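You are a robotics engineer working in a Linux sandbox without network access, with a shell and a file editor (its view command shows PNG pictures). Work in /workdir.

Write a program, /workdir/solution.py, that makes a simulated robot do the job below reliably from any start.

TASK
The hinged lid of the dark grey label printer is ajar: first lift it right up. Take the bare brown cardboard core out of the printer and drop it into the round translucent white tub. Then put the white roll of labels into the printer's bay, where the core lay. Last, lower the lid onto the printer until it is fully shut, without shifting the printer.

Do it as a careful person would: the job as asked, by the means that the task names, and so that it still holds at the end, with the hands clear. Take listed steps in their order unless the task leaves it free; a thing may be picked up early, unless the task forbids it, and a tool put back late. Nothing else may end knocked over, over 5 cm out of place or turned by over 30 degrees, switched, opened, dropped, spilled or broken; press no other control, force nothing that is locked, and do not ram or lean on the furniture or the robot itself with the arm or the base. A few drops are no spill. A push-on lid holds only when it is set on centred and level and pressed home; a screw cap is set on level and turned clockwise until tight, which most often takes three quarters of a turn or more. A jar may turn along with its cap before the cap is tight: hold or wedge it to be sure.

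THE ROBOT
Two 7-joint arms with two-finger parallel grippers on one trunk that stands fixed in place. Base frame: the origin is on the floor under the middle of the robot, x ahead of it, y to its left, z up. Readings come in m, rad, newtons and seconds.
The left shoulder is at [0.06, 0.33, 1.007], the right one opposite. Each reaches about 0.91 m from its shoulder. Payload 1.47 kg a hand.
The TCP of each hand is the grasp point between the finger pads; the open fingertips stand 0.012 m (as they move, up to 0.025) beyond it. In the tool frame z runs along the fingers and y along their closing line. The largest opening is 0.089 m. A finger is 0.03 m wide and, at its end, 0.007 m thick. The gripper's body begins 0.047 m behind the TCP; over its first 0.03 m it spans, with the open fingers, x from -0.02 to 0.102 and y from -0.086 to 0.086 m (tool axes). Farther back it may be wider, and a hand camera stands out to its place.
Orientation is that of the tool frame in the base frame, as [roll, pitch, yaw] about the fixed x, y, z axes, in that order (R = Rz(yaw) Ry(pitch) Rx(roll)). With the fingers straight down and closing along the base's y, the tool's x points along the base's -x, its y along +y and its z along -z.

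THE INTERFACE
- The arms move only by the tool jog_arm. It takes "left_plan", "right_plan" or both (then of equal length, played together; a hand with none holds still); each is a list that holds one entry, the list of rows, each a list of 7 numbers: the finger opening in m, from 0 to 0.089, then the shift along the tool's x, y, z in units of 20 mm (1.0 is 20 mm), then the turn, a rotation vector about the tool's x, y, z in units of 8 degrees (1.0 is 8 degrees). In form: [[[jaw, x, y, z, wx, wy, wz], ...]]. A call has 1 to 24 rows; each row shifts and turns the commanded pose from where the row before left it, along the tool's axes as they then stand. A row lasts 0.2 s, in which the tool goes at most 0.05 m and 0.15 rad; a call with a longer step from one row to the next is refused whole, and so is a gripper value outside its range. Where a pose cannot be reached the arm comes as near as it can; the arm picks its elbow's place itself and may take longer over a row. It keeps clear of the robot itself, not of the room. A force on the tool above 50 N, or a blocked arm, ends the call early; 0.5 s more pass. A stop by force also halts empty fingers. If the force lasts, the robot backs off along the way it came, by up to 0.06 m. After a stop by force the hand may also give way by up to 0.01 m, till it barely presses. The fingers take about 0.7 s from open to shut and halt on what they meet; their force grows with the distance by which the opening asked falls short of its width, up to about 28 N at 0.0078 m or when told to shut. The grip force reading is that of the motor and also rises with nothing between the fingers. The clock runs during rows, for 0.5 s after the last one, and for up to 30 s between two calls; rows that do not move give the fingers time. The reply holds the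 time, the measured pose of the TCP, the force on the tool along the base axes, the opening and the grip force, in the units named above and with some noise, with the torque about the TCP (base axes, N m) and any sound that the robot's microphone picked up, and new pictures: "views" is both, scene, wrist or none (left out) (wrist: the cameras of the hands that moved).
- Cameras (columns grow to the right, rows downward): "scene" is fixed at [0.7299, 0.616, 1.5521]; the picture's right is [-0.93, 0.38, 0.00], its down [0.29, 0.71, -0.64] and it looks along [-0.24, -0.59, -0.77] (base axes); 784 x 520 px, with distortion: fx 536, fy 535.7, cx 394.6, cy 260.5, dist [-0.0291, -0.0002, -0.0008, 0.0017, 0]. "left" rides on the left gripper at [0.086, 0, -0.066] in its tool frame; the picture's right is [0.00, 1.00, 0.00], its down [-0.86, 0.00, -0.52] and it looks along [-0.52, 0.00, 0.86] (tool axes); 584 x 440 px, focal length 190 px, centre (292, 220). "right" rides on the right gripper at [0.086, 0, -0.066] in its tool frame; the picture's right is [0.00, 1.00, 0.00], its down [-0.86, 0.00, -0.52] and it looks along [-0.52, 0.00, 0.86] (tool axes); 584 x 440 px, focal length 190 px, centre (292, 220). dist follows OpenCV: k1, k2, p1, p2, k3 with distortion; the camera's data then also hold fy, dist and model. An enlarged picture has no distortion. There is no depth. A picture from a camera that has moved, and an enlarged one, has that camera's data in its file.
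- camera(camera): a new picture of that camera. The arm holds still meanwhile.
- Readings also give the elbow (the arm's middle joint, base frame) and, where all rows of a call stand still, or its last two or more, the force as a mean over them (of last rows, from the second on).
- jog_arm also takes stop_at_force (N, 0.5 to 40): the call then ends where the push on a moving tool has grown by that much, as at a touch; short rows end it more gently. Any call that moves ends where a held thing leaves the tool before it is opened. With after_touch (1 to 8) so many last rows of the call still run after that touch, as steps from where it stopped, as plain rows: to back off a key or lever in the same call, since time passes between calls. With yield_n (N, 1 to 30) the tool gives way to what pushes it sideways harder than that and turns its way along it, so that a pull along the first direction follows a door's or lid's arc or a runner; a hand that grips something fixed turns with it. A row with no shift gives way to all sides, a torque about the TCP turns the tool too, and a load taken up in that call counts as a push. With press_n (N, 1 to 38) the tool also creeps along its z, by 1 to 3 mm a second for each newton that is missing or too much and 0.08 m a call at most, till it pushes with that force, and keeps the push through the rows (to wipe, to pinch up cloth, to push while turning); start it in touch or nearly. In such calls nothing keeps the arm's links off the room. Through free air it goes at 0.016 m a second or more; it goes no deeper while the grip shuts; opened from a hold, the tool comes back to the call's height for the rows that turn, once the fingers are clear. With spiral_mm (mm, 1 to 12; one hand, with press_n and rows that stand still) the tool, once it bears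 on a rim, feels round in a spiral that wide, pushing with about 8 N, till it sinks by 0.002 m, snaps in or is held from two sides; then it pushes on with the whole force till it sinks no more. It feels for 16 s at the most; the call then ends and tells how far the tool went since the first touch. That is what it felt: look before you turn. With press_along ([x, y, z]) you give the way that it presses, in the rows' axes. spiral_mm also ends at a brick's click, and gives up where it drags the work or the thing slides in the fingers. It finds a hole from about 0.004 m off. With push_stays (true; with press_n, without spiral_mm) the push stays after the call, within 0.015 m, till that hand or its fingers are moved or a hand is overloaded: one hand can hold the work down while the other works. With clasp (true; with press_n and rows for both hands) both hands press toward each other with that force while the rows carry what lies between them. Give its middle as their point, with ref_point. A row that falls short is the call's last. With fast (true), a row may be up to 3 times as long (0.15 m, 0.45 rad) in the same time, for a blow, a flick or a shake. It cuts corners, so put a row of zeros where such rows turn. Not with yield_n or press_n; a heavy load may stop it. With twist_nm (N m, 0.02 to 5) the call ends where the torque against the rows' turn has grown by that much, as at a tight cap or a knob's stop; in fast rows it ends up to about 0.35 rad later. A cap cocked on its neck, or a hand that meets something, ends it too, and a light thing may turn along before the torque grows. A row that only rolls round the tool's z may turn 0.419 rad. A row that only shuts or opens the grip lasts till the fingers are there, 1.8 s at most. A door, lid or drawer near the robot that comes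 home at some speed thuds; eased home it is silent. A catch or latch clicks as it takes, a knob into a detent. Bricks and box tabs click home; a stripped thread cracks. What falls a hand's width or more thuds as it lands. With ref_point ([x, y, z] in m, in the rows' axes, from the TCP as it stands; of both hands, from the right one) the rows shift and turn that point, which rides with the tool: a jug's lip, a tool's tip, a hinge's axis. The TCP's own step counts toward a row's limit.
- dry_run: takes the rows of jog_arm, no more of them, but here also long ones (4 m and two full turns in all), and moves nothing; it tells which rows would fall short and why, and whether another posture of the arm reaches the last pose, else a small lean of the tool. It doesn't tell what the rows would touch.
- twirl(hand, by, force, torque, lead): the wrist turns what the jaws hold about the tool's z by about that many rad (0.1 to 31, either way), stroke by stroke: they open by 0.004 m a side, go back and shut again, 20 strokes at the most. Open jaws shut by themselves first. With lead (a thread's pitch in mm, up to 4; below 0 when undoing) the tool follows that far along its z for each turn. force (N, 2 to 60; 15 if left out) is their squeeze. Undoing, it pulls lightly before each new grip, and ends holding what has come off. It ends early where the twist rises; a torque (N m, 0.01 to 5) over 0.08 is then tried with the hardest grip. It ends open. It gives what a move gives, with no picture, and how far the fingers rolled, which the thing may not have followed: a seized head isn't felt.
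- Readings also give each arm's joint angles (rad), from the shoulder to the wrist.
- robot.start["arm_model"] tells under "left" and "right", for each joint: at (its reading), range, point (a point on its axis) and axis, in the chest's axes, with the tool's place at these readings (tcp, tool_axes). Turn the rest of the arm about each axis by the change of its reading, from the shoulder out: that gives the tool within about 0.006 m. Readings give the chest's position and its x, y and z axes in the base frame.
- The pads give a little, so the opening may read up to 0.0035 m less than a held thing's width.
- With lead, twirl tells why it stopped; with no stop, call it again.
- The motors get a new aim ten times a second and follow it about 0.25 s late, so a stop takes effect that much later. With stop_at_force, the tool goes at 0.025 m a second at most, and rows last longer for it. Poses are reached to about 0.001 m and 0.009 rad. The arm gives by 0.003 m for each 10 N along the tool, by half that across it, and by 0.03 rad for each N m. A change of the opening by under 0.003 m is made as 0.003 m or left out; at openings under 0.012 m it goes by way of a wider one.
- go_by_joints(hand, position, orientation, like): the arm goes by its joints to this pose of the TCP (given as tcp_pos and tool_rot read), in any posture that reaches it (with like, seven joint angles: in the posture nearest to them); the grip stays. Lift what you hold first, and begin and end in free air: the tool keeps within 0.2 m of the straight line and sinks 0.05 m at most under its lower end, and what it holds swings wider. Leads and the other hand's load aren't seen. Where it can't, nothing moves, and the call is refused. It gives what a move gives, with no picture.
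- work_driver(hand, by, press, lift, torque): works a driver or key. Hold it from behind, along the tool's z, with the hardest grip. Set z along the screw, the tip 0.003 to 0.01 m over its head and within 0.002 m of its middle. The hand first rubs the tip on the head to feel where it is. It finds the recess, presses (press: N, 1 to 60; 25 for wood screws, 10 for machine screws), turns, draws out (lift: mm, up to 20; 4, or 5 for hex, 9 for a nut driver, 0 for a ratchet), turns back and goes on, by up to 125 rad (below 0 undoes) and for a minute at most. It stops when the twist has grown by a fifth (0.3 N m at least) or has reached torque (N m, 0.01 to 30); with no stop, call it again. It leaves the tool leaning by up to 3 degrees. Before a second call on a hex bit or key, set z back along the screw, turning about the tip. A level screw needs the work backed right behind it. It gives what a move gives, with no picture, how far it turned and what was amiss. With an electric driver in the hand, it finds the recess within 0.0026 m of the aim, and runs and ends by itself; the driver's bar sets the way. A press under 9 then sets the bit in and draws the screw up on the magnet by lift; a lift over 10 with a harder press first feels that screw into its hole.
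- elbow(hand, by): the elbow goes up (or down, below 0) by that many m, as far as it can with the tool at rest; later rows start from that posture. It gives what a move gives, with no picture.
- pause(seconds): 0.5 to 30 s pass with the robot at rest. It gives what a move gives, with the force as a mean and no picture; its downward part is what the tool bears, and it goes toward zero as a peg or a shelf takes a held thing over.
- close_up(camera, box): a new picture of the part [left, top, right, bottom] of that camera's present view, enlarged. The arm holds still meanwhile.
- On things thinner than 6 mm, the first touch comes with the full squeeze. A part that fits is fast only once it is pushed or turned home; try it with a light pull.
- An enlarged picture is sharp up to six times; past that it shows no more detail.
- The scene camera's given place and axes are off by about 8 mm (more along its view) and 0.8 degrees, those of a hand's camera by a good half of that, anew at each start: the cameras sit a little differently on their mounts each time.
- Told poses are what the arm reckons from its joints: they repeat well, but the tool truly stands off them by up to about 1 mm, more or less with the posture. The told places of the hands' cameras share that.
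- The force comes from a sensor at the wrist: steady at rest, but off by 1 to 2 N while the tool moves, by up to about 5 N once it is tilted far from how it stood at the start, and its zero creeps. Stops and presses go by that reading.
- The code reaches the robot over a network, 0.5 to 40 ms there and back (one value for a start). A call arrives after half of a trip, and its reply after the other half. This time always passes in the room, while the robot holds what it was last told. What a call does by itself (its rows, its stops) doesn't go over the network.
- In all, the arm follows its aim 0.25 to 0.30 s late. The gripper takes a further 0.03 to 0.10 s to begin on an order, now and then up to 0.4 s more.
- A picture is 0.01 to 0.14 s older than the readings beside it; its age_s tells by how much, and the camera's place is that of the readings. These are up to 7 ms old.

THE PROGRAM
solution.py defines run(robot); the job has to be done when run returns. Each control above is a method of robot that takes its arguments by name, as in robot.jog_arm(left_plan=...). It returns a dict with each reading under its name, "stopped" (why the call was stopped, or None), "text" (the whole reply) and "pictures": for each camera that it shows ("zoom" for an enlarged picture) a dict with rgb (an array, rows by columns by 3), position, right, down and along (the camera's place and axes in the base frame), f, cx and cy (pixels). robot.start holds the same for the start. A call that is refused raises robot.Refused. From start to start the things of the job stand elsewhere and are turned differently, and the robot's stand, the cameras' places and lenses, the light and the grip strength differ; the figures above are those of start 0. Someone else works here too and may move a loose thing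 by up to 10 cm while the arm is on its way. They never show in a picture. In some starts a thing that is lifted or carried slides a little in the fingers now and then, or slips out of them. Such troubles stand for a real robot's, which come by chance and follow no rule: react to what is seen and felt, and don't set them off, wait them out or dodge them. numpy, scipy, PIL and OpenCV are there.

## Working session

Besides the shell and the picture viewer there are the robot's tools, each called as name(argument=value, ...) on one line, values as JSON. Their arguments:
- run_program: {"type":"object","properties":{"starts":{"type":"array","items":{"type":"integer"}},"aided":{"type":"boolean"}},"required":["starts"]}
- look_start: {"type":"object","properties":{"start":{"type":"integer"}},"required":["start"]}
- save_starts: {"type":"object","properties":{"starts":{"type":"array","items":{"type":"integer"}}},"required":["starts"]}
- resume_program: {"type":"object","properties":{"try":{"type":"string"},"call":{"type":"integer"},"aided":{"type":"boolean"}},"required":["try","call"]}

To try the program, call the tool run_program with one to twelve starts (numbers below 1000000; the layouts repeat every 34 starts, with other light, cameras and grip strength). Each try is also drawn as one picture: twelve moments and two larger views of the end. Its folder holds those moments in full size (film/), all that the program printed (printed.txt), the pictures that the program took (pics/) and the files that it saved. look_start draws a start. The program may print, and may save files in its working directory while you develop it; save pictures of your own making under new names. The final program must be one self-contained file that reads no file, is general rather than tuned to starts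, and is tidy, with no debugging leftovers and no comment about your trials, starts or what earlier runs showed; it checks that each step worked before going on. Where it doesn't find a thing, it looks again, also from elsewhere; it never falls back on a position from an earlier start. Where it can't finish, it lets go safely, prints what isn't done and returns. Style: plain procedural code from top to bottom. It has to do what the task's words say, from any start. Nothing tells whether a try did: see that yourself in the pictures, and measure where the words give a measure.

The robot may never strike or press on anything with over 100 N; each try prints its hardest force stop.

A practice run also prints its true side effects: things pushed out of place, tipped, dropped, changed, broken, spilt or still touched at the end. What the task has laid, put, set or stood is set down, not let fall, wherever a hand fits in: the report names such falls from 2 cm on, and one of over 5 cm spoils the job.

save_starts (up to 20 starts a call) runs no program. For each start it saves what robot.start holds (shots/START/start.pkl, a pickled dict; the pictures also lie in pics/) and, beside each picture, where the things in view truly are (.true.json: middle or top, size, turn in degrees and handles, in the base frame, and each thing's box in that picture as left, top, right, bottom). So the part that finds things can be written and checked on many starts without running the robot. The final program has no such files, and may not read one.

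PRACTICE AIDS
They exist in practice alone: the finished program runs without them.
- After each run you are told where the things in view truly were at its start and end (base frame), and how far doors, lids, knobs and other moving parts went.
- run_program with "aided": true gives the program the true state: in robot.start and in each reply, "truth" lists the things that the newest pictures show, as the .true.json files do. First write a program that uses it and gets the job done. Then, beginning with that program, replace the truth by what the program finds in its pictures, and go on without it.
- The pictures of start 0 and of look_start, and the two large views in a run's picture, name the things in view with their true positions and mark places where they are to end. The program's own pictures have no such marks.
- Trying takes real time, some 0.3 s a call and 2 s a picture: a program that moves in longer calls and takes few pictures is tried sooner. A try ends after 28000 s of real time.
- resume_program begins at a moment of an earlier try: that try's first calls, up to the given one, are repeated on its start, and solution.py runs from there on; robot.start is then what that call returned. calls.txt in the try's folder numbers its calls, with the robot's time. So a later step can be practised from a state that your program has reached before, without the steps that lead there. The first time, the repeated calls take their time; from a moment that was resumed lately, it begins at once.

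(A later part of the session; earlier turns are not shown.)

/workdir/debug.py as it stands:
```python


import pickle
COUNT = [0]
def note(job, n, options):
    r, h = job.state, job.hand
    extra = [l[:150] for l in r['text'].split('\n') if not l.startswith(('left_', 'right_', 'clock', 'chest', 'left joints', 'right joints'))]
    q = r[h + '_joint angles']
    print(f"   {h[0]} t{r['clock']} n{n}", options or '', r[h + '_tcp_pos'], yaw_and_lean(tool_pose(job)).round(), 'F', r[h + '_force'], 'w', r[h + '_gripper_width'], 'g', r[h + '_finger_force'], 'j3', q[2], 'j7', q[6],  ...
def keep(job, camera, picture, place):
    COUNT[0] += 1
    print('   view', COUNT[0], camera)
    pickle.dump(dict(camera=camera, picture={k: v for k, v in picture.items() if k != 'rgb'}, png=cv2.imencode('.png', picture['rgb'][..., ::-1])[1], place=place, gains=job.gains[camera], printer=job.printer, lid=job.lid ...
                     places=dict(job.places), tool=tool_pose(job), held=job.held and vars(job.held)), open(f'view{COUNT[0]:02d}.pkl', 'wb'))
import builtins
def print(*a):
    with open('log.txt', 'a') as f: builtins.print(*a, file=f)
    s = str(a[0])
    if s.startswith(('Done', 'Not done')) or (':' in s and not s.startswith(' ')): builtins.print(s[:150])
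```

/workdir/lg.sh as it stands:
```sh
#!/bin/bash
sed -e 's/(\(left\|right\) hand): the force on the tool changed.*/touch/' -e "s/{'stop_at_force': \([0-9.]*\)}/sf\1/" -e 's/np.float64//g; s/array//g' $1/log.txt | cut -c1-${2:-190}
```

```bash
cd /workdir && ls && wc -l src/*.py && cat build.sh && ./lg.sh runs/019_start78 200 | head -80
```

```text
build.sh
debug.py
dev.py
ed.py
lg.sh
lib0.py
meas.py
mont.py
pics
pk.py
runs
shots
solution.py
src
src_v1
start0
summ.py
t1.py
t10.py
t11.py
t12.py
t2.py
t3.py
t4.py
t5.py
t6.py
t7.py
t8.py
t9.py
v
vis0.py
x_drag.py
x_move.py
x_probe.py
x_slip.py
   86 src/1_head.py
   37 src/2_shapes.py
  119 src/3_vision.py
   98 src/4_search.py
  150 src/5_plan.py
  130 src/6_move.py
  120 src/7_look.py
  283 src/8_steps.py
 1023 total
#!/bin/bash
# build.sh [final] : joins src/ into solution.py
cd /workdir
if [ "$1" = final ]; then cat src/*.py | grep -v '# DEBUG$' > solution.py; else cat src/*.py debug.py $1 > solution.py; fi
python3 -c "import solution" && wc -l solution.py
   view 1 scene
   l t3.7 n12  [0.3799, 0.3899, 1.077] [-140.    0.] F [0.1, -0.2, -0.2] w 0.0888 g 0.0 j3 -0.487 j7 -2.328 
   r t5.3 n5  [0.3625, -0.1484, 1.1172] [108.   0.] F [0.2, -0.2, 0.1] w 0.0888 g 0.0 j3 -0.169 j7 -1.272 
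   r t6.9 n5  [0.3627, -0.1483, 1.1166] [36.  0.] F [0.4, -0.1, -0.3] w 0.0888 g 0.1 j3 0.012 j7 -0.091 
   r t8.6 n5  [0.362, -0.1481, 1.1167] [-36.   0.] F [0.2, 0.0, -0.1] w 0.0888 g 0.0 j3 0.164 j7 1.103 
   r t12.5 n0 joints [0.5653, 0.0734, 1.0549] [134.  10.] F [0.1, 0.0, -0.8] w 0.0888 g 0.1 j3 0.042 j7 -1.606 
   r t15.2 n10  [0.5522, -0.0186, 0.9751] [134.  10.] F [-0.2, 0.1, -0.3] w 0.0888 g 0.1 j3 -0.03 j7 -1.655 
   view 2 right
   r t17.6 n9  [0.624, 0.051, 0.975] [134.  10.] F [-0.2, 0.1, -0.4] w 0.0888 g 0.0 j3 -0.017 j7 -1.676 
   view 3 right
printer [0.6462 0.0189 0.7502] 45.1 lid 24.0
   r t20.9 n9  [0.5758, 0.0883, 0.9045] [135.  35.] F [-0.2, 0.0, -0.8] w 0.0 g 23.4 j3 -0.159 j7 -1.321 
   view 4 right
key [ 0.0007 -0.0008  0.    ] 1.0
   r t24.4 n14 sf4 [0.5963, 0.0677, 0.8626] [135.  35.] F [-0.4, 0.0, -0.7] w 0.0 g 22.3 j3 -0.164 j7 -1.302 
   r t29.8 n24 sf8 [0.6499, 0.0158, 0.9221] [135.  35.] F [-0.6, 0.0, -0.4] w 0.0 g 22.4 j3 -0.173 j7 -1.459 
   r t31.9 n8 sf8 [0.6722, -0.0069, 0.9227] [135.  35.] F [-0.4, 0.2, -0.7] w 0.0 g 22.5 j3 -0.18 j7 -1.497 
   r t35.4 n16 sf2.5 [0.6801, -0.0143, 0.9207] [135.  36.] F [-0.4, 0.6, -0.5] w 0.0 g 22.3 j3 -0.18 j7 -1.515 ["stopped in row 15 touch
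   r t37.4 n7  [0.657, 0.0086, 0.9589] [135.  35.] F [0.1, 0.0, -0.3] w 0.0 g 22.7 j3 -0.164 j7 -1.525 
   r t39.6 n8  [0.6145, 0.0503, 0.9509] [135.  10.] F [0.0, 0.0, -0.3] w 0.0888 g 0.0 j3 0.016 j7 -1.656 
   view 5 right
key [ 0.0003 -0.0004  0.    ] 1.0
   view 6 scene
lid 105.0
   view 7 right
look core right [(0.79, ([0.6469, 0.018 , 0.7777]), 45), (0.26, ([1.0674, 0.1871, 0.7577]), 47)]
   view 8 right
look tub right [(0.76, ([ 0.5607, -0.15  ,  0.7504]), 'up'), (0.19, ([0.9711, 0.1319, 0.7502]), 'up')]
   view 9 scene
look tub scene [(0.36, ([ 0.5578, -0.1491,  0.7502]), 'up'), (0.17, ([1.0625, 0.1552, 0.7502]), 'up')]
costs {'left': (11.929146673747823), 'right': (8.581945966551793)}
plan core 4.27 [0.6469 0.018  0.8003] [135.   0.] 0 0.058
   r t46.7 n8  [0.6461, 0.018, 0.8593] [135.   0.] F [0.0, -0.2, 0.1] w 0.0575 g 0.1 j3 0.084 j7 -1.792 
   view 10 right
look core right [(0.84, ([0.6466, 0.0184, 0.7778]), 44), (0.11, ([0.5132, 0.0533, 0.7577]), 46)]
plan core 4.36 [0.6466 0.0184 0.8003] [134.   0.] 0 0.058
   r t48.5 n2  [0.6469, 0.0192, 0.8611] [134.   0.] F [0.1, 0.2, 0.2] w 0.0575 g 0.1 j3 0.079 j7 -1.777 
   r t52.1 n15 sf3 [0.6468, 0.0182, 0.8059] [134.  -0.] F [-0.2, 0.1, 0.0] w 0.0575 g 0.1 j3 0.084 j7 -1.768 
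   r t54.5 n9 sf3 [0.6462, 0.0183, 0.7986] [134.  -0.] F [-0.1, -0.1, -0.2] w 0.0575 g 0.1 j3 0.086 j7 -1.775 
   r t55.9 n3  [0.6462, 0.0183, 0.7989] [134.  -0.] F [-0.1, -0.2, 0.1] w 0.0517 g 14.0 j3 0.086 j7 -1.775 
   r t57.8 n8  [0.6464, 0.0187, 0.8608] [134.  -0.] F [-0.1, -0.2, -0.3] w 0.048 g 0.1 j3 0.094 j7 -1.766 ['stopped in row 8 (right hand): the held thing left the tool; the commanded pose is now the m
drop_core: the core is not in the fingers
   view 11 right
look core right [(0.85, ([0.6467, 0.0193, 0.7777]), 45), (0.12, ([0.5128, 0.0523, 0.7577]), 46)]
   view 12 right
look tub right [(0.57, ([ 0.5613, -0.1499,  0.75  ]), 'up'), (0.08, ([1.1028, 0.1235, 0.7502]), 'up')]
costs {'left': (12.565368856795516), 'right': (9.225435073768537)}
plan core 4.93 [0.6467 0.0193 0.8003] [135.  -0.] 0 0.058
   r t62.8 n2  [0.6461, 0.0183, 0.8747] [134.  -0.] F [0.4, 0.3, 0.2] w 0.048 g 0.0 j3 0.096 j7 -1.768 
   r t64.2 n4  [0.6469, 0.0195, 0.8604] [135.  -0.] F [0.1, 0.0, 0.2] w 0.058 g 0.0 j3 0.101 j7 -1.782 
   view 13 right
look core right [(0.85, ([0.6467, 0.0193, 0.7777]), 45), (0.12, ([0.5128, 0.0524, 0.7577]), 46)]
plan core 5.05 [0.6467 0.0193 0.8003] [135.  -0.] 0 0.058
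   r t65.8 n2  [0.6469, 0.0196, 0.8605] [134.   0.] F [-0.3, -0.1, 0.3] w 0.058 g 0.0 j3 0.096 j7 -1.77 
   r t69.4 n15 sf3 [0.647, 0.0195, 0.806] [134.   0.] F [0.0, 0.1, 0.0] w 0.058 g 0.0 j3 0.101 j7 -1.768 
   r t71.8 n9 sf3 [0.6466, 0.0192, 0.7978] [135.  -0.] F [0.0, 0.1, 0.1] w 0.058 g 0.0 j3 0.103 j7 -1.775 
   r t73.1 n3  [0.6466, 0.0192, 0.7981] [135.  -0.] F [0.2, 0.2, 0.6] w 0.0512 g 14.7 j3 0.103 j7 -1.775 
   r t75.3 n8  [0.6465, 0.0191, 0.8597] [135.  -0.] F [-0.4, -0.3, -0.3] w 0.0512 g 14.4 j3 0.113 j7 -1.777 
   view 14 right
in hand [-0.0016 -0.0002  0.0021] [-0.01  1.    0.01] 0.96
plan tub 4.37 [ 0.5605 -0.1485  0.8322] [120.  -0.] 0 0.048
   r t81.2 n18  [0.5598, -0.1483, 0.8929] [120.   0.] F [0.2, 0.3, -0.2] w 0.0512 g 14.9 j3 0.073 j7 -1.723 
   view 15 right
look tub right [(0.39, ([ 0.5604, -0.1516,  0.7504]), 'up'), (0.1, ([ 0.9989, -0.2722,  0.7502]), 'up')]
plan tub 4.36 [ 0.5597 -0.1502  0.8325] [120.  -0.] 0 0.048
   r t84.2 n2  [0.5604, -0.1504, 0.893] [120.   0.] F [0.0, 0.0, -0.5] w 0.0512 g 14.7 j3 0.072 j7 -1.728 
   r t87.6 n14 sf4 [0.5597, -0.15, 0.8312] [120.   0.] F [0.0, -0.1, -0.1] w 0.0512 g 14.6 j3 0.024 j7 -1.744 
   r t89.0 n3  [0.5597, -0.15, 0.8313] [120.   0.] F [-0.1, 0.1, 0.0] w 0.0575 g 0.0 j3 0.024 j7 -1.744 
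   r t90.9 n7  [0.56, -0.1496, 0.8918] [120.   0.] F [0.2, 0.3, -0.1] w 0.0575 g 0.0 j3 0.033 j7 -1.744 
   r t93.5 n10  [0.5603, -0.1499, 1.0004] [120.   0.] F [0.1, -0.3, -0.1] w 0.0575 g 0.1 j3 0.044 j7 -1.747 
   view 16 right
look core right [(0.92, ([ 0.5602, -0.1504,  0.7577]), 31), (0.05, ([0.6816, 0.0621, 0.8327]), 135)]
   view 17 right
look tub right [(0.85, ([ 0.5605, -0.1514,  0.7506]), 'up'), (0.17, ([ 0.3579, -0.1679,  0.7502]), 'up')]
   view 18 right
look roll right [(0.27, ([ 0.5384, -0.1326,  0.7662]), 31), (0.15, ([ 0.6173, -0.1964,  0.7662]), 59)]
   view 19 scene
look roll scene [(0.84, ([0.6802, 0.3299, 0.7663]), 124), (0.18, ([1.0064, 0.1633, 0.7662]), 25)]
   r t100.3 n20  [0.537, 0.1519, 0.971] [-153.   -0.] F [0.2, -0.1, -0.3] w 0.0888 g 0.0 j3 0.349 j7 -2.721 
   view 20 right
```

```bash
cd /workdir && cat src/1_head.py src/2_*.py src/3_*.py src/4_*.py
```

```text
"""Change the label roll of a printer: lid up, core into the tub, roll into the bay, lid shut.

Poses are 4 x 4 matrices in the base frame; lengths are in m, angles in degrees.
Things are found by laying the outlines of their known shapes onto the pictures.
"""
import functools
import itertools
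from types import SimpleNamespace

import cv2
import numpy as np
from numpy.linalg import inv, norm
from scipy.ndimage import map_coordinates
from scipy.spatial.transform import Rotation

X, Y, UP = np.eye(3)


class Trouble(Exception):
    """A step did not work out."""


# ---------------------------------------------------------------- geometry

def unit(vector):
    return np.asarray(vector, float) / norm(vector)


def bearing(vector):
    return np.degrees(np.arctan2(vector[1], vector[0]))


def wrap(angle):
    return (angle + 180) % 360 - 180


def pose(position=(0, 0, 0), turn=(0, 0, 0)):
    """The pose with this position and rotation vector."""
    matrix = np.eye(4)
    matrix[:3, :3] = Rotation.from_rotvec(turn, degrees=True).as_matrix()
    matrix[:3, 3] = position
    return matrix


def frame(position, y, z):
    """The pose with this z axis and its y axis as near as can be to y."""
    z = unit(z)
    y = unit(y - z * np.dot(y, z))
    matrix = np.eye(4)
    matrix[:3] = np.column_stack([np.cross(y, z), y, z, position])
    return matrix


def turn_of(matrix):
    return Rotation.from_matrix(matrix[:3, :3]).as_rotvec(degrees=True)


def apart(one, other):
    """The distance and the angle between two poses."""
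    return norm(one[:3, 3] - other[:3, 3]), norm(turn_of(inv(one) @ other))


def moved(matrix, shift=(0, 0, 0), turn=(0, 0, 0)):
    """The pose shifted, and turned about its own origin, along the base's axes."""
    return pose(matrix[:3, 3] + shift, turn) @ pose(-matrix[:3, 3]) @ matrix


def apply(matrix, points):
    return np.asarray(points, float) @ matrix[:3, :3].T + matrix[:3, 3]


def grid(xs, ys, zs):
    return np.stack(np.meshgrid(xs, ys, zs), -1).reshape(-1, 3).astype(float)


def ring(radius, z, x=0.0, y=0.0, count=48):
    angles = np.arange(count) * 2 * np.pi / count
    return np.column_stack([x + radius * np.cos(angles), y + radius * np.sin(angles), np.full(count, z)])


def slab(xs, ys, zs, radius):
    """The corner points of a box whose upright edges are rounded."""
    corners = grid([xs[0] + radius, xs[1] - radius], [ys[0] + radius, ys[1] - radius], zs)
    return np.vstack([ring(radius, z, x, y, 16) for x, y, z in corners])


# ---------------------------------------------------------------- shapes
# A shape is a list of convex parts: (the colour by which it stands out, its corner points).

# The printer's origin is on the table under the middle of its bay; x runs along the hinge, y to the front.
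BAY_FLOOR = 0.020
BAY_HALF = np.array([0.050, 0.045])
PRINTER_TOP = 0.075
HINGE = np.array([0.0, -0.051, 0.074])
KEY = np.array([-0.030, 0.077, 0.077])
LID_OPEN = 105.0
PRINTER = [
    ("green", np.vstack([ring(0.009, z, *KEY[:2]) for z in (PRINTER_TOP, 0.0775)])),
    ("white", grid([-0.034, 0.034], [0.0995, 0.121], 0.039)),
    ("slate", np.vstack([grid([-0.056, 0.056], [-0.050, 0.050], [0.021, 0.0713]),
                         slab([-0.056, 0.056], [0.047, 0.099], [0.021, 0.0715], 0.011),
                         slab([-0.052, 0.052], [0.051, 0.095], PRINTER_TOP, 0.007)])),
]
LID = [("slate", slab([-0.055, 0.055], [0.001, 0.0965], [0.001, 0.008], 0.009))]

# The core and the roll have their origin in the middle and z along their axis; the tub's is under its foot.
LENGTH = 0.052
RADIUS = {"core": 0.0075, "roll": 0.016, "tub": 0.0568}
TUB_FOOT, TUB_HEIGHT = 0.0455, 0.075
SHAPE = {
    "core": [("brown", np.vstack([ring(RADIUS["core"], z) for z in (-LENGTH / 2, LENGTH / 2)]))],
    "roll": [("white", np.vstack([ring(RADIUS["roll"], z) for z in (-LENGTH / 2, LENGTH / 2)]))],
    "tub": [("white", np.vstack([ring(TUB_FOOT, 0.0), ring(RADIUS["tub"], TUB_HEIGHT)]))],
}

# In the tool's frame: the hand camera as drawn, and the open fingers, each a plate with its pad.
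WIDE = 0.089
CAMERA = frame([0.0865, 0.0, -0.066], [-0.856, 0.0, -0.517], [-0.517, 0.0, 0.856])
FINGER = np.vstack([slab([-0.016, 0.016], [-0.030, 0.012], [0.0459, 0.0509], 0.005),
                    slab([-0.015, 0.015], [-0.030, 0.011], [0.0444, 0.0459], 0.004)])[:, [0, 2, 1]]
FINGERS = [("dark", FINGER), ("dark", FINGER * [1, -1, 1])]


# ---------------------------------------------------------------- outlines in pictures

def white_balance(rgb):
    """The gains that make the bright surfaces of a picture grey."""
    pixels = rgb.reshape(-1, 3).astype(float)
    pixels = pixels[pixels.max(1) < 250]
    bright = pixels[pixels.sum(1) >= np.percentile(pixels.sum(1), 70)]
    return np.median(bright.mean(1, keepdims=True) / (bright + 0.01), axis=0)


def make_view(picture, camera, gains):
    """A picture with its camera's pose and a map of each colour."""
    rgb = cv2.GaussianBlur((picture["rgb"] * gains / 255).astype(np.float32), (0, 0), 0.7)
    red, green, blue = rgb.transpose(2, 0, 1)
    return {"pose": camera, "f": picture["f"], "centre": np.array([picture["cx"], picture["cy"]]) - 0.5,
            "bend": picture.get("dist", [0.0])[0], "size": np.array(red.shape[::-1]),
            "white": 1.5 * rgb.min(2) - 0.5 * rgb.max(2), "dark": -rgb.mean(2),
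            "green": 1.5 * (green - np.maximum(red, blue)), "slate": 2.5 * blue - 2.0 * red,
            "brown": 1.5 * (red - blue)}


def depth(view, points):
    return (points - view["pose"][:3, 3]) @ view["pose"][:3, 2]


def project(view, points):
    local = apply(inv(view["pose"]), points)
    flat = local[..., :2] / np.maximum(local[..., 2:], 0.001)
    flat *= 1 + view["bend"] * np.minimum((flat ** 2).sum(-1, keepdims=True), 2)
    return flat * view["f"] + view["centre"]


def back_project(view, pixel, heights):
    """The points at these heights that show at a pixel."""
    flat = (pixel - view["centre"]) / view["f"]
    ray = view["pose"][:3, :3] @ [*(flat / (1 + view["bend"] * (flat @ flat))), 1.0]
    return view["pose"][:3, 3] + np.outer((np.asarray(heights) - view["pose"][2, 3]) / ray[2], ray)


def sample(image, pixels):
    return map_coordinates(image, [pixels[..., 1], pixels[..., 0]], order=1, mode="nearest")


def outline(view, corners, count=64):
    """Points in space evenly along the outline of a convex part, and their outward normals in the picture."""
    pixels = project(view, corners)
    hull = cv2.convexHull(pixels.astype(np.float32), returnPoints=False)[:, 0]
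    hull = np.append(hull, hull[0])
    sides = np.diff(pixels[hull], axis=0)
    lengths = norm(sides, axis=1) + 1e-9
    starts = np.cumsum(lengths) - lengths
    spots = (np.arange(count) + 0.5) / count * lengths.sum()
    side = np.searchsorted(starts, spots) - 1
    share = ((spots - starts[side]) / lengths[side])[:, None]
    points = corners[hull[side]] * (1 - share) + corners[hull[side + 1]] * share
    return points, (sides[:, ::-1] * [1, -1] / lengths[:, None])[side]


def contrast(views, shape, place, shifts, gap):
    """For each shift of the shape: how well it stands out along its outline, up to 1."""
    scores = []
    for view, (colour, corners) in itertools.product(views, shape):
        points, normals = outline(view, apply(place, corners), 32)
        across = normals * max(1.0, gap * view["f"] / max(depth(view, points).mean(), 0.02))
        pixels = project(view, points + shifts[:, None])
        step = sample(view[colour], pixels - across) - sample(view[colour], pixels + across)
        scores.append(np.tanh(step / 0.25).mean(1))
    return np.mean(scores, axis=0)


def nearest_edges(view, colour, points, normals, reach):
    """How many pixels out from each outline point the colour falls off, and how clearly (0 to 1)."""
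    steps = np.arange(-reach - 1, reach + 1.01, 0.25)
    profile = sample(view[colour], project(view, points)[:, None] + normals[:, None] * steps[:, None])
    fall, steps = profile[:, :-8] - profile[:, 8:], steps[4:-4]
    best = np.argmax(fall * (1 - 0.5 * (steps / reach) ** 2), axis=1)
    return steps[best], np.clip(fall[np.arange(len(best)), best] / 0.06 - 0.4, 0, 1)


def fit(views, shape, guess, spread, finest=0.0012, usable=None):
    """Draw a shape onto the edges in the pictures: its pose, and the share of its outline that lies on edges.

    spread tells how far the guess may be off: along x, y, z and about them.
    usable picks the outline points that count, by their place in the shape.
    """
    spread, change = np.asarray(spread, float), np.zeros(6)
    for reach in np.maximum([0.006, 0.004, 0.003, 0.002, 0.0, 0.0], finest):
        place = moved(guess, *(change * spread).reshape(2, 3))
        nudges = [moved(place, *step.reshape(2, 3)) @ inv(place) for step in np.diag(spread) * 0.01]
        slopes, offsets, weights = [], [], []
        for view, (colour, corners) in itertools.product(views, shape):
            points, normals = outline(view, apply(place, corners))
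            span = max(2.0, reach * view["f"] / max(depth(view, points).mean(), 0.02))
            offset, weight = nearest_edges(view, colour, points, normals, span)
            flow = np.array([project(view, apply(nudge, points)) for nudge in nudges]) - project(view, points)
            keep = usable(apply(inv(place), points)) if usable else slice(None)
            slopes.append((flow * normals).sum(2).T[keep] * 100 * 3 / span)
            offsets.append(offset[keep] * 3 / span)
            weights.append(weight[keep])
        slopes, offsets, weights = map(np.concatenate, (slopes, offsets, weights))
        step, trust = np.zeros(6), weights
        for _ in range(6):
            weighted = slopes.T * trust
            step = np.linalg.solve(weighted @ slopes + np.eye(6), weighted @ offsets - change)
            trust = weights / (1 + (offsets - slopes @ step) ** 2) ** 2
        change += step
    return moved(guess, *(change * spread).reshape(2, 3)), np.mean(weights * (abs(offsets - slopes @ step) < 2))


def fit_camera(view):
    """Where a hand's camera truly sits in the tool's frame, from a view of the open fingers."""
    steps = np.arange(-0.014, 0.0141, 0.002)
    shifts = grid(steps, steps, steps)
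    guess = pose(shifts[np.argmax(contrast([view], FINGERS, np.eye(4), shifts, 0.0015))])
    fingers, share = fit([view], FINGERS, guess, [0.01] * 3 + [0.3] * 3, 0.001,
                         usable=lambda points: points[:, 2] > 0.6 * points[:, 0] - 0.010)
    return inv(fingers) @ CAMERA if share > 0.8 else None


# ---------------------------------------------------------------- searching the pictures

WORK_AREA = 0.5


def peaks(image, count, radius):
    """The [column, row] of the highest positive local peaks of a map."""
    size = 2 * radius + 1
    rows, columns = np.nonzero((image >= cv2.dilate(image, np.ones((size, size), np.uint8))) & (image > 0.03))
    order = np.argsort(-image[rows, columns])[:count]
    return np.column_stack([columns, rows])[order]


def search_printer(views, heights):
    """The printer's pose or None: it is tried round each green spot, at each turn and height."""
    trials = []
    for pixel in peaks(cv2.blur(views[0]["green"], (5, 5)), 5, 15):
        keys = back_project(views[0], pixel, heights + KEY[2])
        middle = keys[len(keys) // 2]
        for yaw in range(0, 360, 6):
            place = pose(middle, UP * yaw) @ pose(-KEY)
            scores = contrast(views, PRINTER, place, keys - middle, 0.004)
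            trials.append((scores.max(), moved(place, keys[scores.argmax()] - middle)))
    trials.sort(key=lambda trial: -trial[0])
    fits = [fit(views, PRINTER, guess, [0.02, 0.02, 0.02, 0, 0, 5]) for _, guess in trials[:3]]
    printer, share = max(fits, key=lambda result: result[1], default=(None, 0))
    return printer if share > 0.5 else None


def search_lid(views, printer):
    """The angle at which the lid stands. Its outline hardly changes near either end, so there that end is given."""
    angles = np.arange(0.0, LID_OPEN + 3)
    scores = [contrast(views, LID, printer @ pose(HINGE, X * angle), np.zeros((1, 3)), 0.002) for angle in angles]
    angle = angles[np.argmax(scores)]
    if angle > LID_OPEN - 15:
        return LID_OPEN
    return angle if angle > 11 else 0.0


def support(printer, point):
    """How high over the table the surface under a point is."""
    x, y, _ = apply(inv(printer), point)
    if abs(x) < BAY_HALF[0] and abs(y) < BAY_HALF[1]:
        return BAY_FLOOR
    return PRINTER_TOP if abs(x) < 0.056 and 0 < y < 0.099 else 0.0


def in_sight(view, points):
    pixels = project(view, points)
    return ((pixels > 0) & (pixels < view["size"])).all(-1) & (depth(view, points) > 0.03)


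def likely_spots(view, name, printer):
    """Where, on the table or on the printer, a view shows patches like the core or the roll in colour and size."""
    steps = np.arange(-WORK_AREA, WORK_AREA, 0.003)
    points = apply(printer, grid(steps, steps, RADIUS[name])).reshape(len(steps), -1, 3)
    pixels = project(view, points)
    plan = sample(view[SHAPE[name][0][0]], pixels)
    size = 2 * int(RADIUS[name] * 0.55 / 0.003) + 1
    solid = cv2.blur(cv2.erode(plan, np.ones((size, size), np.uint8)), (3, 3))
    patches = (solid - cv2.blur(plan, (3 * size + 12,) * 2)) * in_sight(view, points)
    levels = np.array([0.0, BAY_FLOOR, PRINTER_TOP])
    return [point for column, row in peaks(patches, 12, size + 3)
            for level, point in zip(levels, back_project(view, pixels[row, column], points[0, 0, 2] + levels))
            if support(printer, point) == level]


def best_places(view, shape, groups, step, turn_spread):
    """Try a shape round each group of poses and fit the most promising: (score, pose), the best first."""
    steps = np.arange(-6, 7) * step
    shifts = grid(steps, steps, 0)
    trials, found = [], []
    for places in groups:
        scores = np.array([contrast([view], shape, place, shifts, 0.003) for place in places])
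        turn, shift = np.unravel_index(scores.argmax(), scores.shape)
        trials.append((scores.max(), moved(places[turn], shifts[shift])))
    for _, guess in sorted(trials, key=lambda trial: -trial[0])[:8]:
        place, share = fit([view], shape, guess, [0.01, 0.01, 0.0003, 0, 0, turn_spread], 0.0016)
        if all(apart(place, other)[0] > 0.01 for _, other in found):
            # A rail or a leg of the same width and colour stands out as well one length farther on.
            length = place[:3, 2] * np.ptp(shape[0][1][:, 2])
            here, *farther = contrast([view], shape, place, np.outer([0, 1, -1], length), 0.003)
            found.append((share * (here - max(0, *farther)), place))
    return sorted(found, key=lambda result: -result[0])


def search_thing(view, name, printer):
    """The poses at which the core, the roll or the tub seems to be, with their scores, the best first."""
    if name == "tub":
        steps = np.arange(-WORK_AREA, WORK_AREA, 0.06)
        spots = printer[:3, 3] + grid(steps, steps, 0)
        return best_places(view, SHAPE[name], [[pose(spot)] for spot in spots[in_sight(view, spots)]], 0.005, 0)
    spots = likely_spots(view, name, printer)
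    lying = [[frame(spot, UP, axis) for axis in ring(1, 0, count=24)[:12]] for spot in spots]
    standing = [[pose(spot + UP * (LENGTH / 2 - RADIUS[name]))] for spot in spots]
    return best_places(view, SHAPE[name], lying + standing, 0.003, 10)
```

```bash
cd /workdir && cat src/5_*.py src/6_*.py src/7_*.py
```

```text
# ---------------------------------------------------------------- poses of the hand

HANDS = ("left", "right")
OTHER = {"left": "right", "right": "left"}
REACH = 0.640
HOVER = 0.06
LEANS = (0, 4, -4, 8, -8, 12, -12, 20, -20, 28, -28, 36, -36)
TILTS = (0, 6, -6, 12, -12, 18, -18)
BODY = np.vstack([grid(np.linspace(-0.020, 0.102, 13), np.linspace(-0.045, 0.045, 10), [-0.047, -0.060]),
                  grid(np.linspace(-0.055, 0.105, 12), np.linspace(-0.055, 0.055, 8), np.linspace(-0.2, -0.075, 9))])


def fingertip(jaw):
    """How far beyond the TCP the fingertips stand at an opening."""
    return np.sqrt(0.055 ** 2 - (jaw / 2 - 0.009) ** 2) - 0.030


@functools.cache
def hand_points(jaw):
    """Points on the fingers, between their tips, on their links and on the gripper's body, in the tool's frame."""
    heights = np.arange(0, 0.086, 0.002)
    backs = np.interp(heights, [0, 0.007, 0.042, 0.058, 0.066], [0.0065, 0.013, 0.015, 0.031, 0.050]) + jaw / 2
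    finger = np.vstack([grid([-0.016, 0, 0.016], np.linspace(jaw / 2, min(back, 0.086), 3), fingertip(jaw) - height)
                        for height, back in zip(heights, backs)])
    return np.vstack([finger, finger * [1, -1, 1], grid(0, np.linspace(-jaw / 2, jaw / 2, 45), fingertip(jaw)), BODY])


def hand_pose(point, yaw, lean, spot=(0, 0, 0)):
    """Fingers down with this spot of the tool at a point: the camera's side faces yaw and the wrist leans that way."""
    return pose(point, UP * yaw) @ pose(turn=X * 180) @ pose(turn=-Y * lean) @ inv(pose(spot))


def yaw_and_lean(tool):
    side = np.cross(UP, tool[:3, 1])
    return np.array([bearing(side), bearing([-tool[2, 2], -tool[:3, 2] @ side])])


def tool_pose(job):
    matrix = pose(job.state[f"{job.hand}_tcp_pos"])
    matrix[:3, :3] = Rotation.from_euler("xyz", job.state[f"{job.hand}_tool_rot"]).as_matrix()
    return matrix


def arm_line(job, hand, tool):
    """The vector from the shoulder to the wrist."""
    return apply(tool, [0, 0, -0.247]) - job.shoulders[hand]


def wrist_turn(job, hand, tool):
    """How far the last joint has to be turned for a pose, anticlockwise from above."""
    return wrap(yaw_and_lean(tool)[0] - bearing(arm_line(job, hand, tool)))


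def last_joint(job, hand):
    return -job.senses[hand] * np.degrees(job.state[f"{hand}_joint angles"][6])


def strain(job, hand, tool):
    """How awkward a pose is for an arm; infinite if it is out of reach."""
    line = tool[:3, :3].T @ arm_line(job, hand, tool)
    stretch = np.hypot(norm(line[:2]) - 0.076, line[2])
    if stretch > REACH:
        return np.inf
    turn = wrist_turn(job, hand, tool)
    return (max(0, stretch - 0.6) * 20 + abs(yaw_and_lean(tool)[1]) / 30
            + max(0, abs(turn) - 160) / 20 + abs(turn - last_joint(job, hand)) / 300)


def box_gap(points, low, high):
    return np.maximum(low - points, points - high).max(1)


def room(job, points):
    """The least distance from any of the points to the table, the printer, its lid and the tub."""
    local = apply(inv(job.printer), points)
    body = box_gap(local, [-0.056, -0.052, 0], [0.056, 0.099, PRINTER_TOP - 0.001])
    bay = box_gap(local, [*-BAY_HALF, BAY_FLOOR], [*BAY_HALF, 1])
    gaps = [local[:, 2], np.maximum(body, -bay), box_gap(local, [-0.034, 0.099, 0], [0.034, 0.121, 0.04]),
            box_gap(local - KEY, -0.009, [0.009, 0.009, 0.001]),
            box_gap(apply(inv(pose(HINGE, X * job.lid)), local), [-0.056, 0, 0], [0.056, 0.107, 0.009])]
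    if "tub" in job.places:
        x, y, z = (points - job.places["tub"][:3, 3]).T
        wall = np.interp(z, [0, TUB_HEIGHT], [TUB_FOOT, RADIUS["tub"]])
        gaps.append(np.maximum(abs(np.hypot(x, y) - wall) - 0.002, z - TUB_HEIGHT))
    return np.min(gaps)


def entry_cost(job, hand, tool, jaw, play):
    """How awkward and how tight it is to come straight down to a pose; infinite if it cannot be done."""
    cost, gap = 0.0, play
    for rise in (0, HOVER / 2, HOVER):
        cost = max(cost, strain(job, hand, moved(tool, UP * rise)))
        gap = min(gap, room(job, apply(tool, hand_points(jaw)) + UP * rise))
        if cost == np.inf or gap < -0.001:
            return np.inf
    return cost + 0.015 / (gap + 0.002)


def cheapest(options):
    return min(options, key=lambda option: option.cost)


def stands(place):
    return abs(place[2, 2]) > 0.7


def best_grip(job, hand, name, place):
    """The easiest way to hold the core or the roll: by its ends, else across, else off centre or with a tilted hand."""
    styles = [(30 if stands(place) else 90, 0, aside) for aside in (0, 0.009, -0.009)]
    if not stands(place):
        styles += [(180, tilt, aside) for aside in (0, 0.011, -0.011, 0.024, -0.024) for tilt in TILTS]
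    options = []
    for spacing, tilt, aside in styles:
        for turn, lean, play in itertools.product(range(0, 360, spacing), LEANS, (0.003, 0.012)):
            by_ends = turn % 180 == 90 and not stands(place)
            width = LENGTH if by_ends else 2 * RADIUS[name]
            past_middle = 0.0025 if tilt else 0.5 * RADIUS[name] - 0.004 * by_ends
            tool = hand_pose(place[:3, 3], bearing(place[:3, 2]) + turn, 0) @ pose(X * aside, X * tilt)
            tool = tool @ pose(turn=-Y * lean) @ pose([0, 0, past_middle - fingertip(width)])
            cost = entry_cost(job, hand, tool, width + 2 * play, play) + 3 * (not by_ends)
            options.append(SimpleNamespace(cost=cost, tool=tool, width=width, jaw=width + 2 * play))
        if cheapest(options).cost < 10:
            break
    return cheapest(options)


def best_drop(job, hand, spot, width):
    """The easiest way to let go of the core, which is at this spot of the tool, low inside the tub."""
    options = []
    for yaw, lean, height in itertools.product(range(0, 360, 20), LEANS, (0.045, 0.06, 0.08)):
        tool = hand_pose(job.places["tub"][:3, 3] + UP * height, yaw, lean, spot)
        cost = entry_cost(job, hand, tool, width + 0.012, 0.01) + 40 * height
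        options.append(SimpleNamespace(cost=cost, tool=tool, jaw=job.jaw))
    return cheapest(options)


def at_lid(job, angle, radius, lean, side):
    """The pose that puts a corner of the shut fingers (side 1: the front one) on a circle round the hinge."""
    point = apply(job.printer @ pose(HINGE, X * angle), Y * radius)
    return hand_pose(point, bearing(job.printer[:3, 1]), lean, [side * 0.015, 0, 0.025])


def lifting_pose(job, angle):
    return at_lid(job, angle, np.interp(angle - job.lid, [-8, 2, 35], [0.098, 0.094, 0.088]), 35, -1)


def lowering_pose(job, angle):
    return at_lid(job, angle, np.interp(angle, [95, 124], [0.089, 0.105]), np.interp(angle, [30, 120], [5, 40]), 1)


# ---------------------------------------------------------------- moving

def give_up_held(job):
    held, job.held = job.held, None
    job.places[held.name] = tool_pose(job) @ held.place
    return held


def send(job, rows, **options):
    """Run rows of shifts and turns, and see that what was held still is."""
    job.state = job.robot.jog_arm(**{f"{job.hand}_plan": [[[job.jaw, *row] for row in rows]]}, **options)
    job.latched = job.latched or "click" in str(job.state.get("heard"))
    note(job, len(rows), options)  # DEBUG
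    if job.held and abs(job.state[f"{job.hand}_gripper_width"] - job.held.width) > 0.0025:
        raise Trouble(f"the {give_up_held(job).name} is not in the fingers")


def set_jaw(job, jaw):
    job.jaw = float(jaw)
    send(job, [[0.0] * 6] * 3)


def follow(job, way, step=0.03, touch=None):
    """Move through poses in rows no longer than step. With touch (N), stop at such a push and tell if it came."""
    poses = [tool_pose(job)]
    for target in way:
        start = poses[-1]
        distance, angle = apart(start, target)
        count = int(max(distance / step, angle / 7.5)) + 1
        shift, turn = target[:3, 3] - start[:3, 3], turn_of(target @ inv(start))
        poses += [moved(start, shift * share, turn * share) for share in np.arange(1, count + 1) / count]
    for first in range(1, len(poses), 23):
        part = [tool_pose(job), *poses[first:first + 23]]
        if np.any(np.array(apart(part[0], part[1])) > [0.049, 8.5]):
            part.insert(1, poses[first - 1])
        steps = [inv(one) @ other for one, other in zip(part, part[1:] + part[-1:])][:24]
        rows = [np.append(row[:3, 3] / 0.02, turn_of(row) / 8).tolist() for row in steps]
        send(job, rows, **({"stop_at_force": touch} if touch else {}))
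        if job.state["stopped"] and touch:
            return True
        if job.state["stopped"]:
            raise Trouble(job.state["stopped"])
        if np.any(np.array(apart(tool_pose(job), part[-1])) > [0.015, 5]):
            raise Trouble(f"the {job.hand} arm fell short")
    return False


def sweep(job, start, end):
    """Poses from one to another, turning the way round that the last joint allows."""
    joint, goal = last_joint(job, job.hand), wrist_turn(job, job.hand, end)
    if abs(goal) > 174 and goal * joint < 0:
        goal -= 360 * np.sign(goal)
    swing = wrap(bearing(arm_line(job, job.hand, end)) - bearing(arm_line(job, job.hand, start)))
    change = yaw_and_lean(end) - yaw_and_lean(start)
    change[0] += 360 * round((goal - joint + swing - change[0]) / 360)
    count = int(max(apart(start, end)[0] / 0.018, norm(change) / 6)) + 2
    return [hand_pose(start[:3, 3] + share * (end - start)[:3, 3], *(yaw_and_lean(start) + share * change))
            for share in np.linspace(0, 1, count)]


def within_reach(job, tool):
    """The pose, drawn toward the shoulder as far as it has to be."""
    inward = -0.003 * unit(arm_line(job, job.hand, tool) * [1, 1, 0])
    while strain(job, job.hand, tool) == np.inf:
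        tool = moved(tool, inward)
    return tool


def travel(job, target, jaw):
    """Go up, across and down to a pose, no higher than it takes to pass everything."""
    start = tool_pose(job)
    points = np.vstack([hand_points(job.jaw), hand_points(jaw)])
    if job.held:
        points = np.vstack([points, apply(job.held.place, SHAPE[job.held.name][0][1])])
    for height in job.printer[2, 3] + np.arange(0.08, 0.3, 0.015):
        ends = [moved(end, UP * max(0, height - end[2, 3])) for end in (start, target)]
        way = [within_reach(job, tool) for tool in sweep(job, *ends)]
        if all(room(job, apply(tool, points)) > 0.018 for tool in way):
            break
    if jaw != job.jaw and apart(start, way[0])[0] > 0.002:
        follow(job, way[:1], 0.02)
    job.jaw = float(jaw)
    follow(job, way + [target], 0.02)


def calibrate_camera(job):
    """Measure how the hand's camera sits. As the wrist rolls, only the fingers stay dark in every picture."""
    joint, pictures = last_joint(job, job.hand), []
    for stop in range(4):
        if stop:
            send(job, [[0.0] * 5 + [float(np.sign(joint) * min(18, (170 + abs(joint)) / 12) / 8)]] * 4 + [[0.0] * 6])
        pictures.append(job.robot.close_up(camera=job.hand, box=[132, 170, 452, 411])["pictures"]["zoom"])
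    brightest = dict(pictures[0], rgb=np.max([picture["rgb"] for picture in pictures], axis=0))
    mount = fit_camera(make_view(brightest, CAMERA, 1.0))
    if mount is None:
        raise Trouble(f"the {job.hand} camera does not show the fingers clearly")
    job.mounts[job.hand] = mount


def beside_shoulder(job, ahead, inward):
    """A high pose in front of the arm's own shoulder, with the wrist turned as it is now."""
    shoulder = job.shoulders[job.hand]
    offset = np.array([ahead, -np.sign(shoulder[1]) * inward, 0.07])
    return hand_pose(shoulder + offset, np.clip(last_joint(job, job.hand), -150, 150) + bearing(offset), 0)


def use_hand(job, hand):
    """Put the other arm out of the way and bring this one over the table, elbow up."""
    if hand != job.hand:
        if job.hand in job.mounts:
            rise_clear(job)
        travel(job, beside_shoulder(job, 0.32, -0.06), WIDE)
        job.hand = hand
    elif hand in job.mounts:
        return
    if hand not in job.mounts:
        calibrate_camera(job)
    ready = within_reach(job, hand_pose(apply(job.printer, [0, 0.1, 0.28]), bearing(job.printer[:3, 1]), 10))
    swing, turn = np.radians([bearing(arm_line(job, hand, ready)), -wrist_turn(job, hand, ready)]) * job.senses[hand]
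    job.state = job.robot.go_by_joints(hand=hand, position=ready[:3, 3].tolist(),
                                       orientation=Rotation.from_matrix(ready[:3, :3]).as_euler("xyz").tolist(),
                                       like=[float(swing), 0.4, 0, 1.5, 0, 1.2, float(np.clip(turn, -3, 3))])
    note(job, 0, "joints")  # DEBUG


def rise_clear(job):
    tool = tool_pose(job)
    travel(job, within_reach(job, moved(tool, UP * max(0, job.printer[2, 3] + 0.25 - tool[2, 3]))), job.jaw)


# ---------------------------------------------------------------- looking

SURE = {"core": 0.5, "roll": 0.55, "tub": 0.35}
LOOKOUTS = [[0, 0.03, 0], [0.18, 0.1, 0], [-0.17, 0.1, 0], [-0.17, -0.1, 0], [0.15, -0.08, 0]]


def take_view(job, camera):
    picture = job.robot.camera(camera=camera)["pictures"][camera]
    place = frame(picture["position"], picture["down"], picture["along"])
    if camera == "scene":
        place = moved(place, turn=job.scene_turn)
    elif camera in job.mounts:
        place = tool_pose(job) @ job.mounts[camera]
    keep(job, camera, picture, place)  # DEBUG
    return make_view(picture, place, job.gains[camera])


def wide_views(job):
    """Views of the whole table: first the scene's, then each hand's, then the scene's with that arm aside."""
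    yield "scene", take_view(job, "scene")
    for hand in (job.hand, OTHER[job.hand]):
        job.hand, job.jaw = hand, WIDE
        for camera, ahead, inward in ((hand, 0.5, 0.12), ("scene", 0.32, -0.06)):
            follow(job, sweep(job, tool_pose(job), beside_shoulder(job, ahead, inward)))
            yield camera, take_view(job, camera)


def spot_printer(job):
    """Find the printer roughly."""
    for camera, view in wide_views(job):
        printer = search_printer([view], np.arange(0.55, 0.95, 0.01))
        if printer is not None:
            job.printer = printer
            job.sighting = (view["pose"][:3, 3], apply(printer, KEY)) if camera == "scene" else None
            return
    raise Trouble("the printer is nowhere to be seen")


def front_view(job, aside=0.0):
    point = apply(job.printer, [aside, 0.045, 0.2])
    tool = within_reach(job, hand_pose(point, bearing(job.printer[:3, 1]), 10))
    travel(job, tool, job.jaw if job.held else WIDE)
    return take_view(job, job.hand)


def measure_printer(job):
    """Measure the printer's pose and its lid's angle from two near views, and set the scene camera right by it."""
    job.measured = False
    for _ in range(3):
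        toward_arm = np.sign(apply(inv(job.printer), job.shoulders[job.hand])[0])
        views = [front_view(job, aside) for aside in (0.1 * toward_arm, 0.0)][::-1]
        printer = search_printer(views, job.printer[2, 3] + np.arange(-0.07, 0.071, 0.005))
        if printer is None:
            raise Trouble("the printer is not where it was seen")
        job.measured = apart(printer, job.printer)[0] < 0.05
        job.printer, job.lid, job.table_views = printer, search_lid(views, printer), views
        print("printer", printer[:3, 3].round(4), round(bearing(printer[:3, 0]), 1), "lid", job.lid)  # DEBUG
        if job.measured and job.sighting:
            lens, key = job.sighting
            job.scene_turn = job.scene_turn + np.degrees(np.cross(unit(key - lens), unit(apply(printer, KEY) - lens)))
        job.sighting = None
        if job.measured:
            return
    raise Trouble("the printer does not keep its place")


def printer_in_place(job, view):
    """Whether the printer's key shows where it should; if not, the printer is measured anew."""
    place, share = fit([view], PRINTER[:1], job.printer, [0.005, 0.005, 0, 0, 0, 0])
    print("key", (place - job.printer)[:3, 3].round(4), round(share, 2))  # DEBUG
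    if share > 0.5 and apart(place, job.printer)[0] < 0.004:
        return True
    measure_printer(job)
    return False


def go_above(job, point):
    """Bring the hand's camera high over a point, or as near as it gets, looking away from the shoulder."""
    yaw = np.copysign(160, last_joint(job, job.hand)) + bearing(point - job.shoulders[job.hand])
    tool = hand_pose([*point[:2], job.printer[2, 3] + 0.22], yaw, 0, [0.07, 0, 0])
    travel(job, within_reach(job, tool), job.jaw if job.held else WIDE)


def look_for(job, name):
    """Find a thing, from elsewhere if need be: it has to show near where it last was, or at one place in two views."""
    last, sightings = job.places.get(name), []
    lookouts = ([] if last is None else [last[:3, 3]]) + list(apply(job.printer, LOOKOUTS))
    for stop in itertools.count():
        for camera in (job.hand, "scene"):
            view = take_view(job, camera)
            lens = view["pose"][:3, 3]
            print("look", name, camera, [(round(float(s), 2), p[:3, 3].round(4), "up" if stands(p) else round(bearing(p[:3, 2]))) for s, p in search_thing(view, name, job.printer)[:2]])  # DEBUG
            places = [place for score, place in search_thing(view, name, job.printer) if score > SURE[name]]
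            for place in places:
                alike = [(other_lens, other) for other_lens, other in sightings
                         if norm(lens - other_lens) > 0.06 and apart(place, other)[0] < 0.015]
                if alike or (last is not None and norm((place - last)[:2, 3]) < 0.04):
                    _, job.places[name] = min([(lens, place), *alike], key=lambda seen: norm(seen[0] - place[:3, 3]))
                    return job.places[name]
            sightings += [(lens, place) for place in places]
            if places and stop % 3 == 0:
                lookouts.insert(0, places[0][:3, 3])
        if not lookouts:
            raise Trouble(f"the {name} is nowhere to be seen")
        go_above(job, lookouts.pop(0))


def look_in_hand(job):
    """See where the held thing now sits between the fingers."""
    tool, view, shape = tool_pose(job), take_view(job, job.hand), SHAPE[job.held.name]
    view["pose"] = inv(tool) @ view["pose"]
    steps = np.arange(-0.02, 0.0201, 0.002)
    shifts = grid(steps, 0, steps)
    guess = moved(job.held.place, shifts[np.argmax(contrast([view], shape, job.held.place, shifts, 0.002))])
    place, share = fit([view], shape, guess, [0.005, 0.001, 0.005, 2, 2, 2])
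    print("in hand", (place - job.held.place)[:3, 3].round(4), place[:3, 2].round(2), round(share, 2))  # DEBUG
    if share > 0.6:
        job.held.place = place
```

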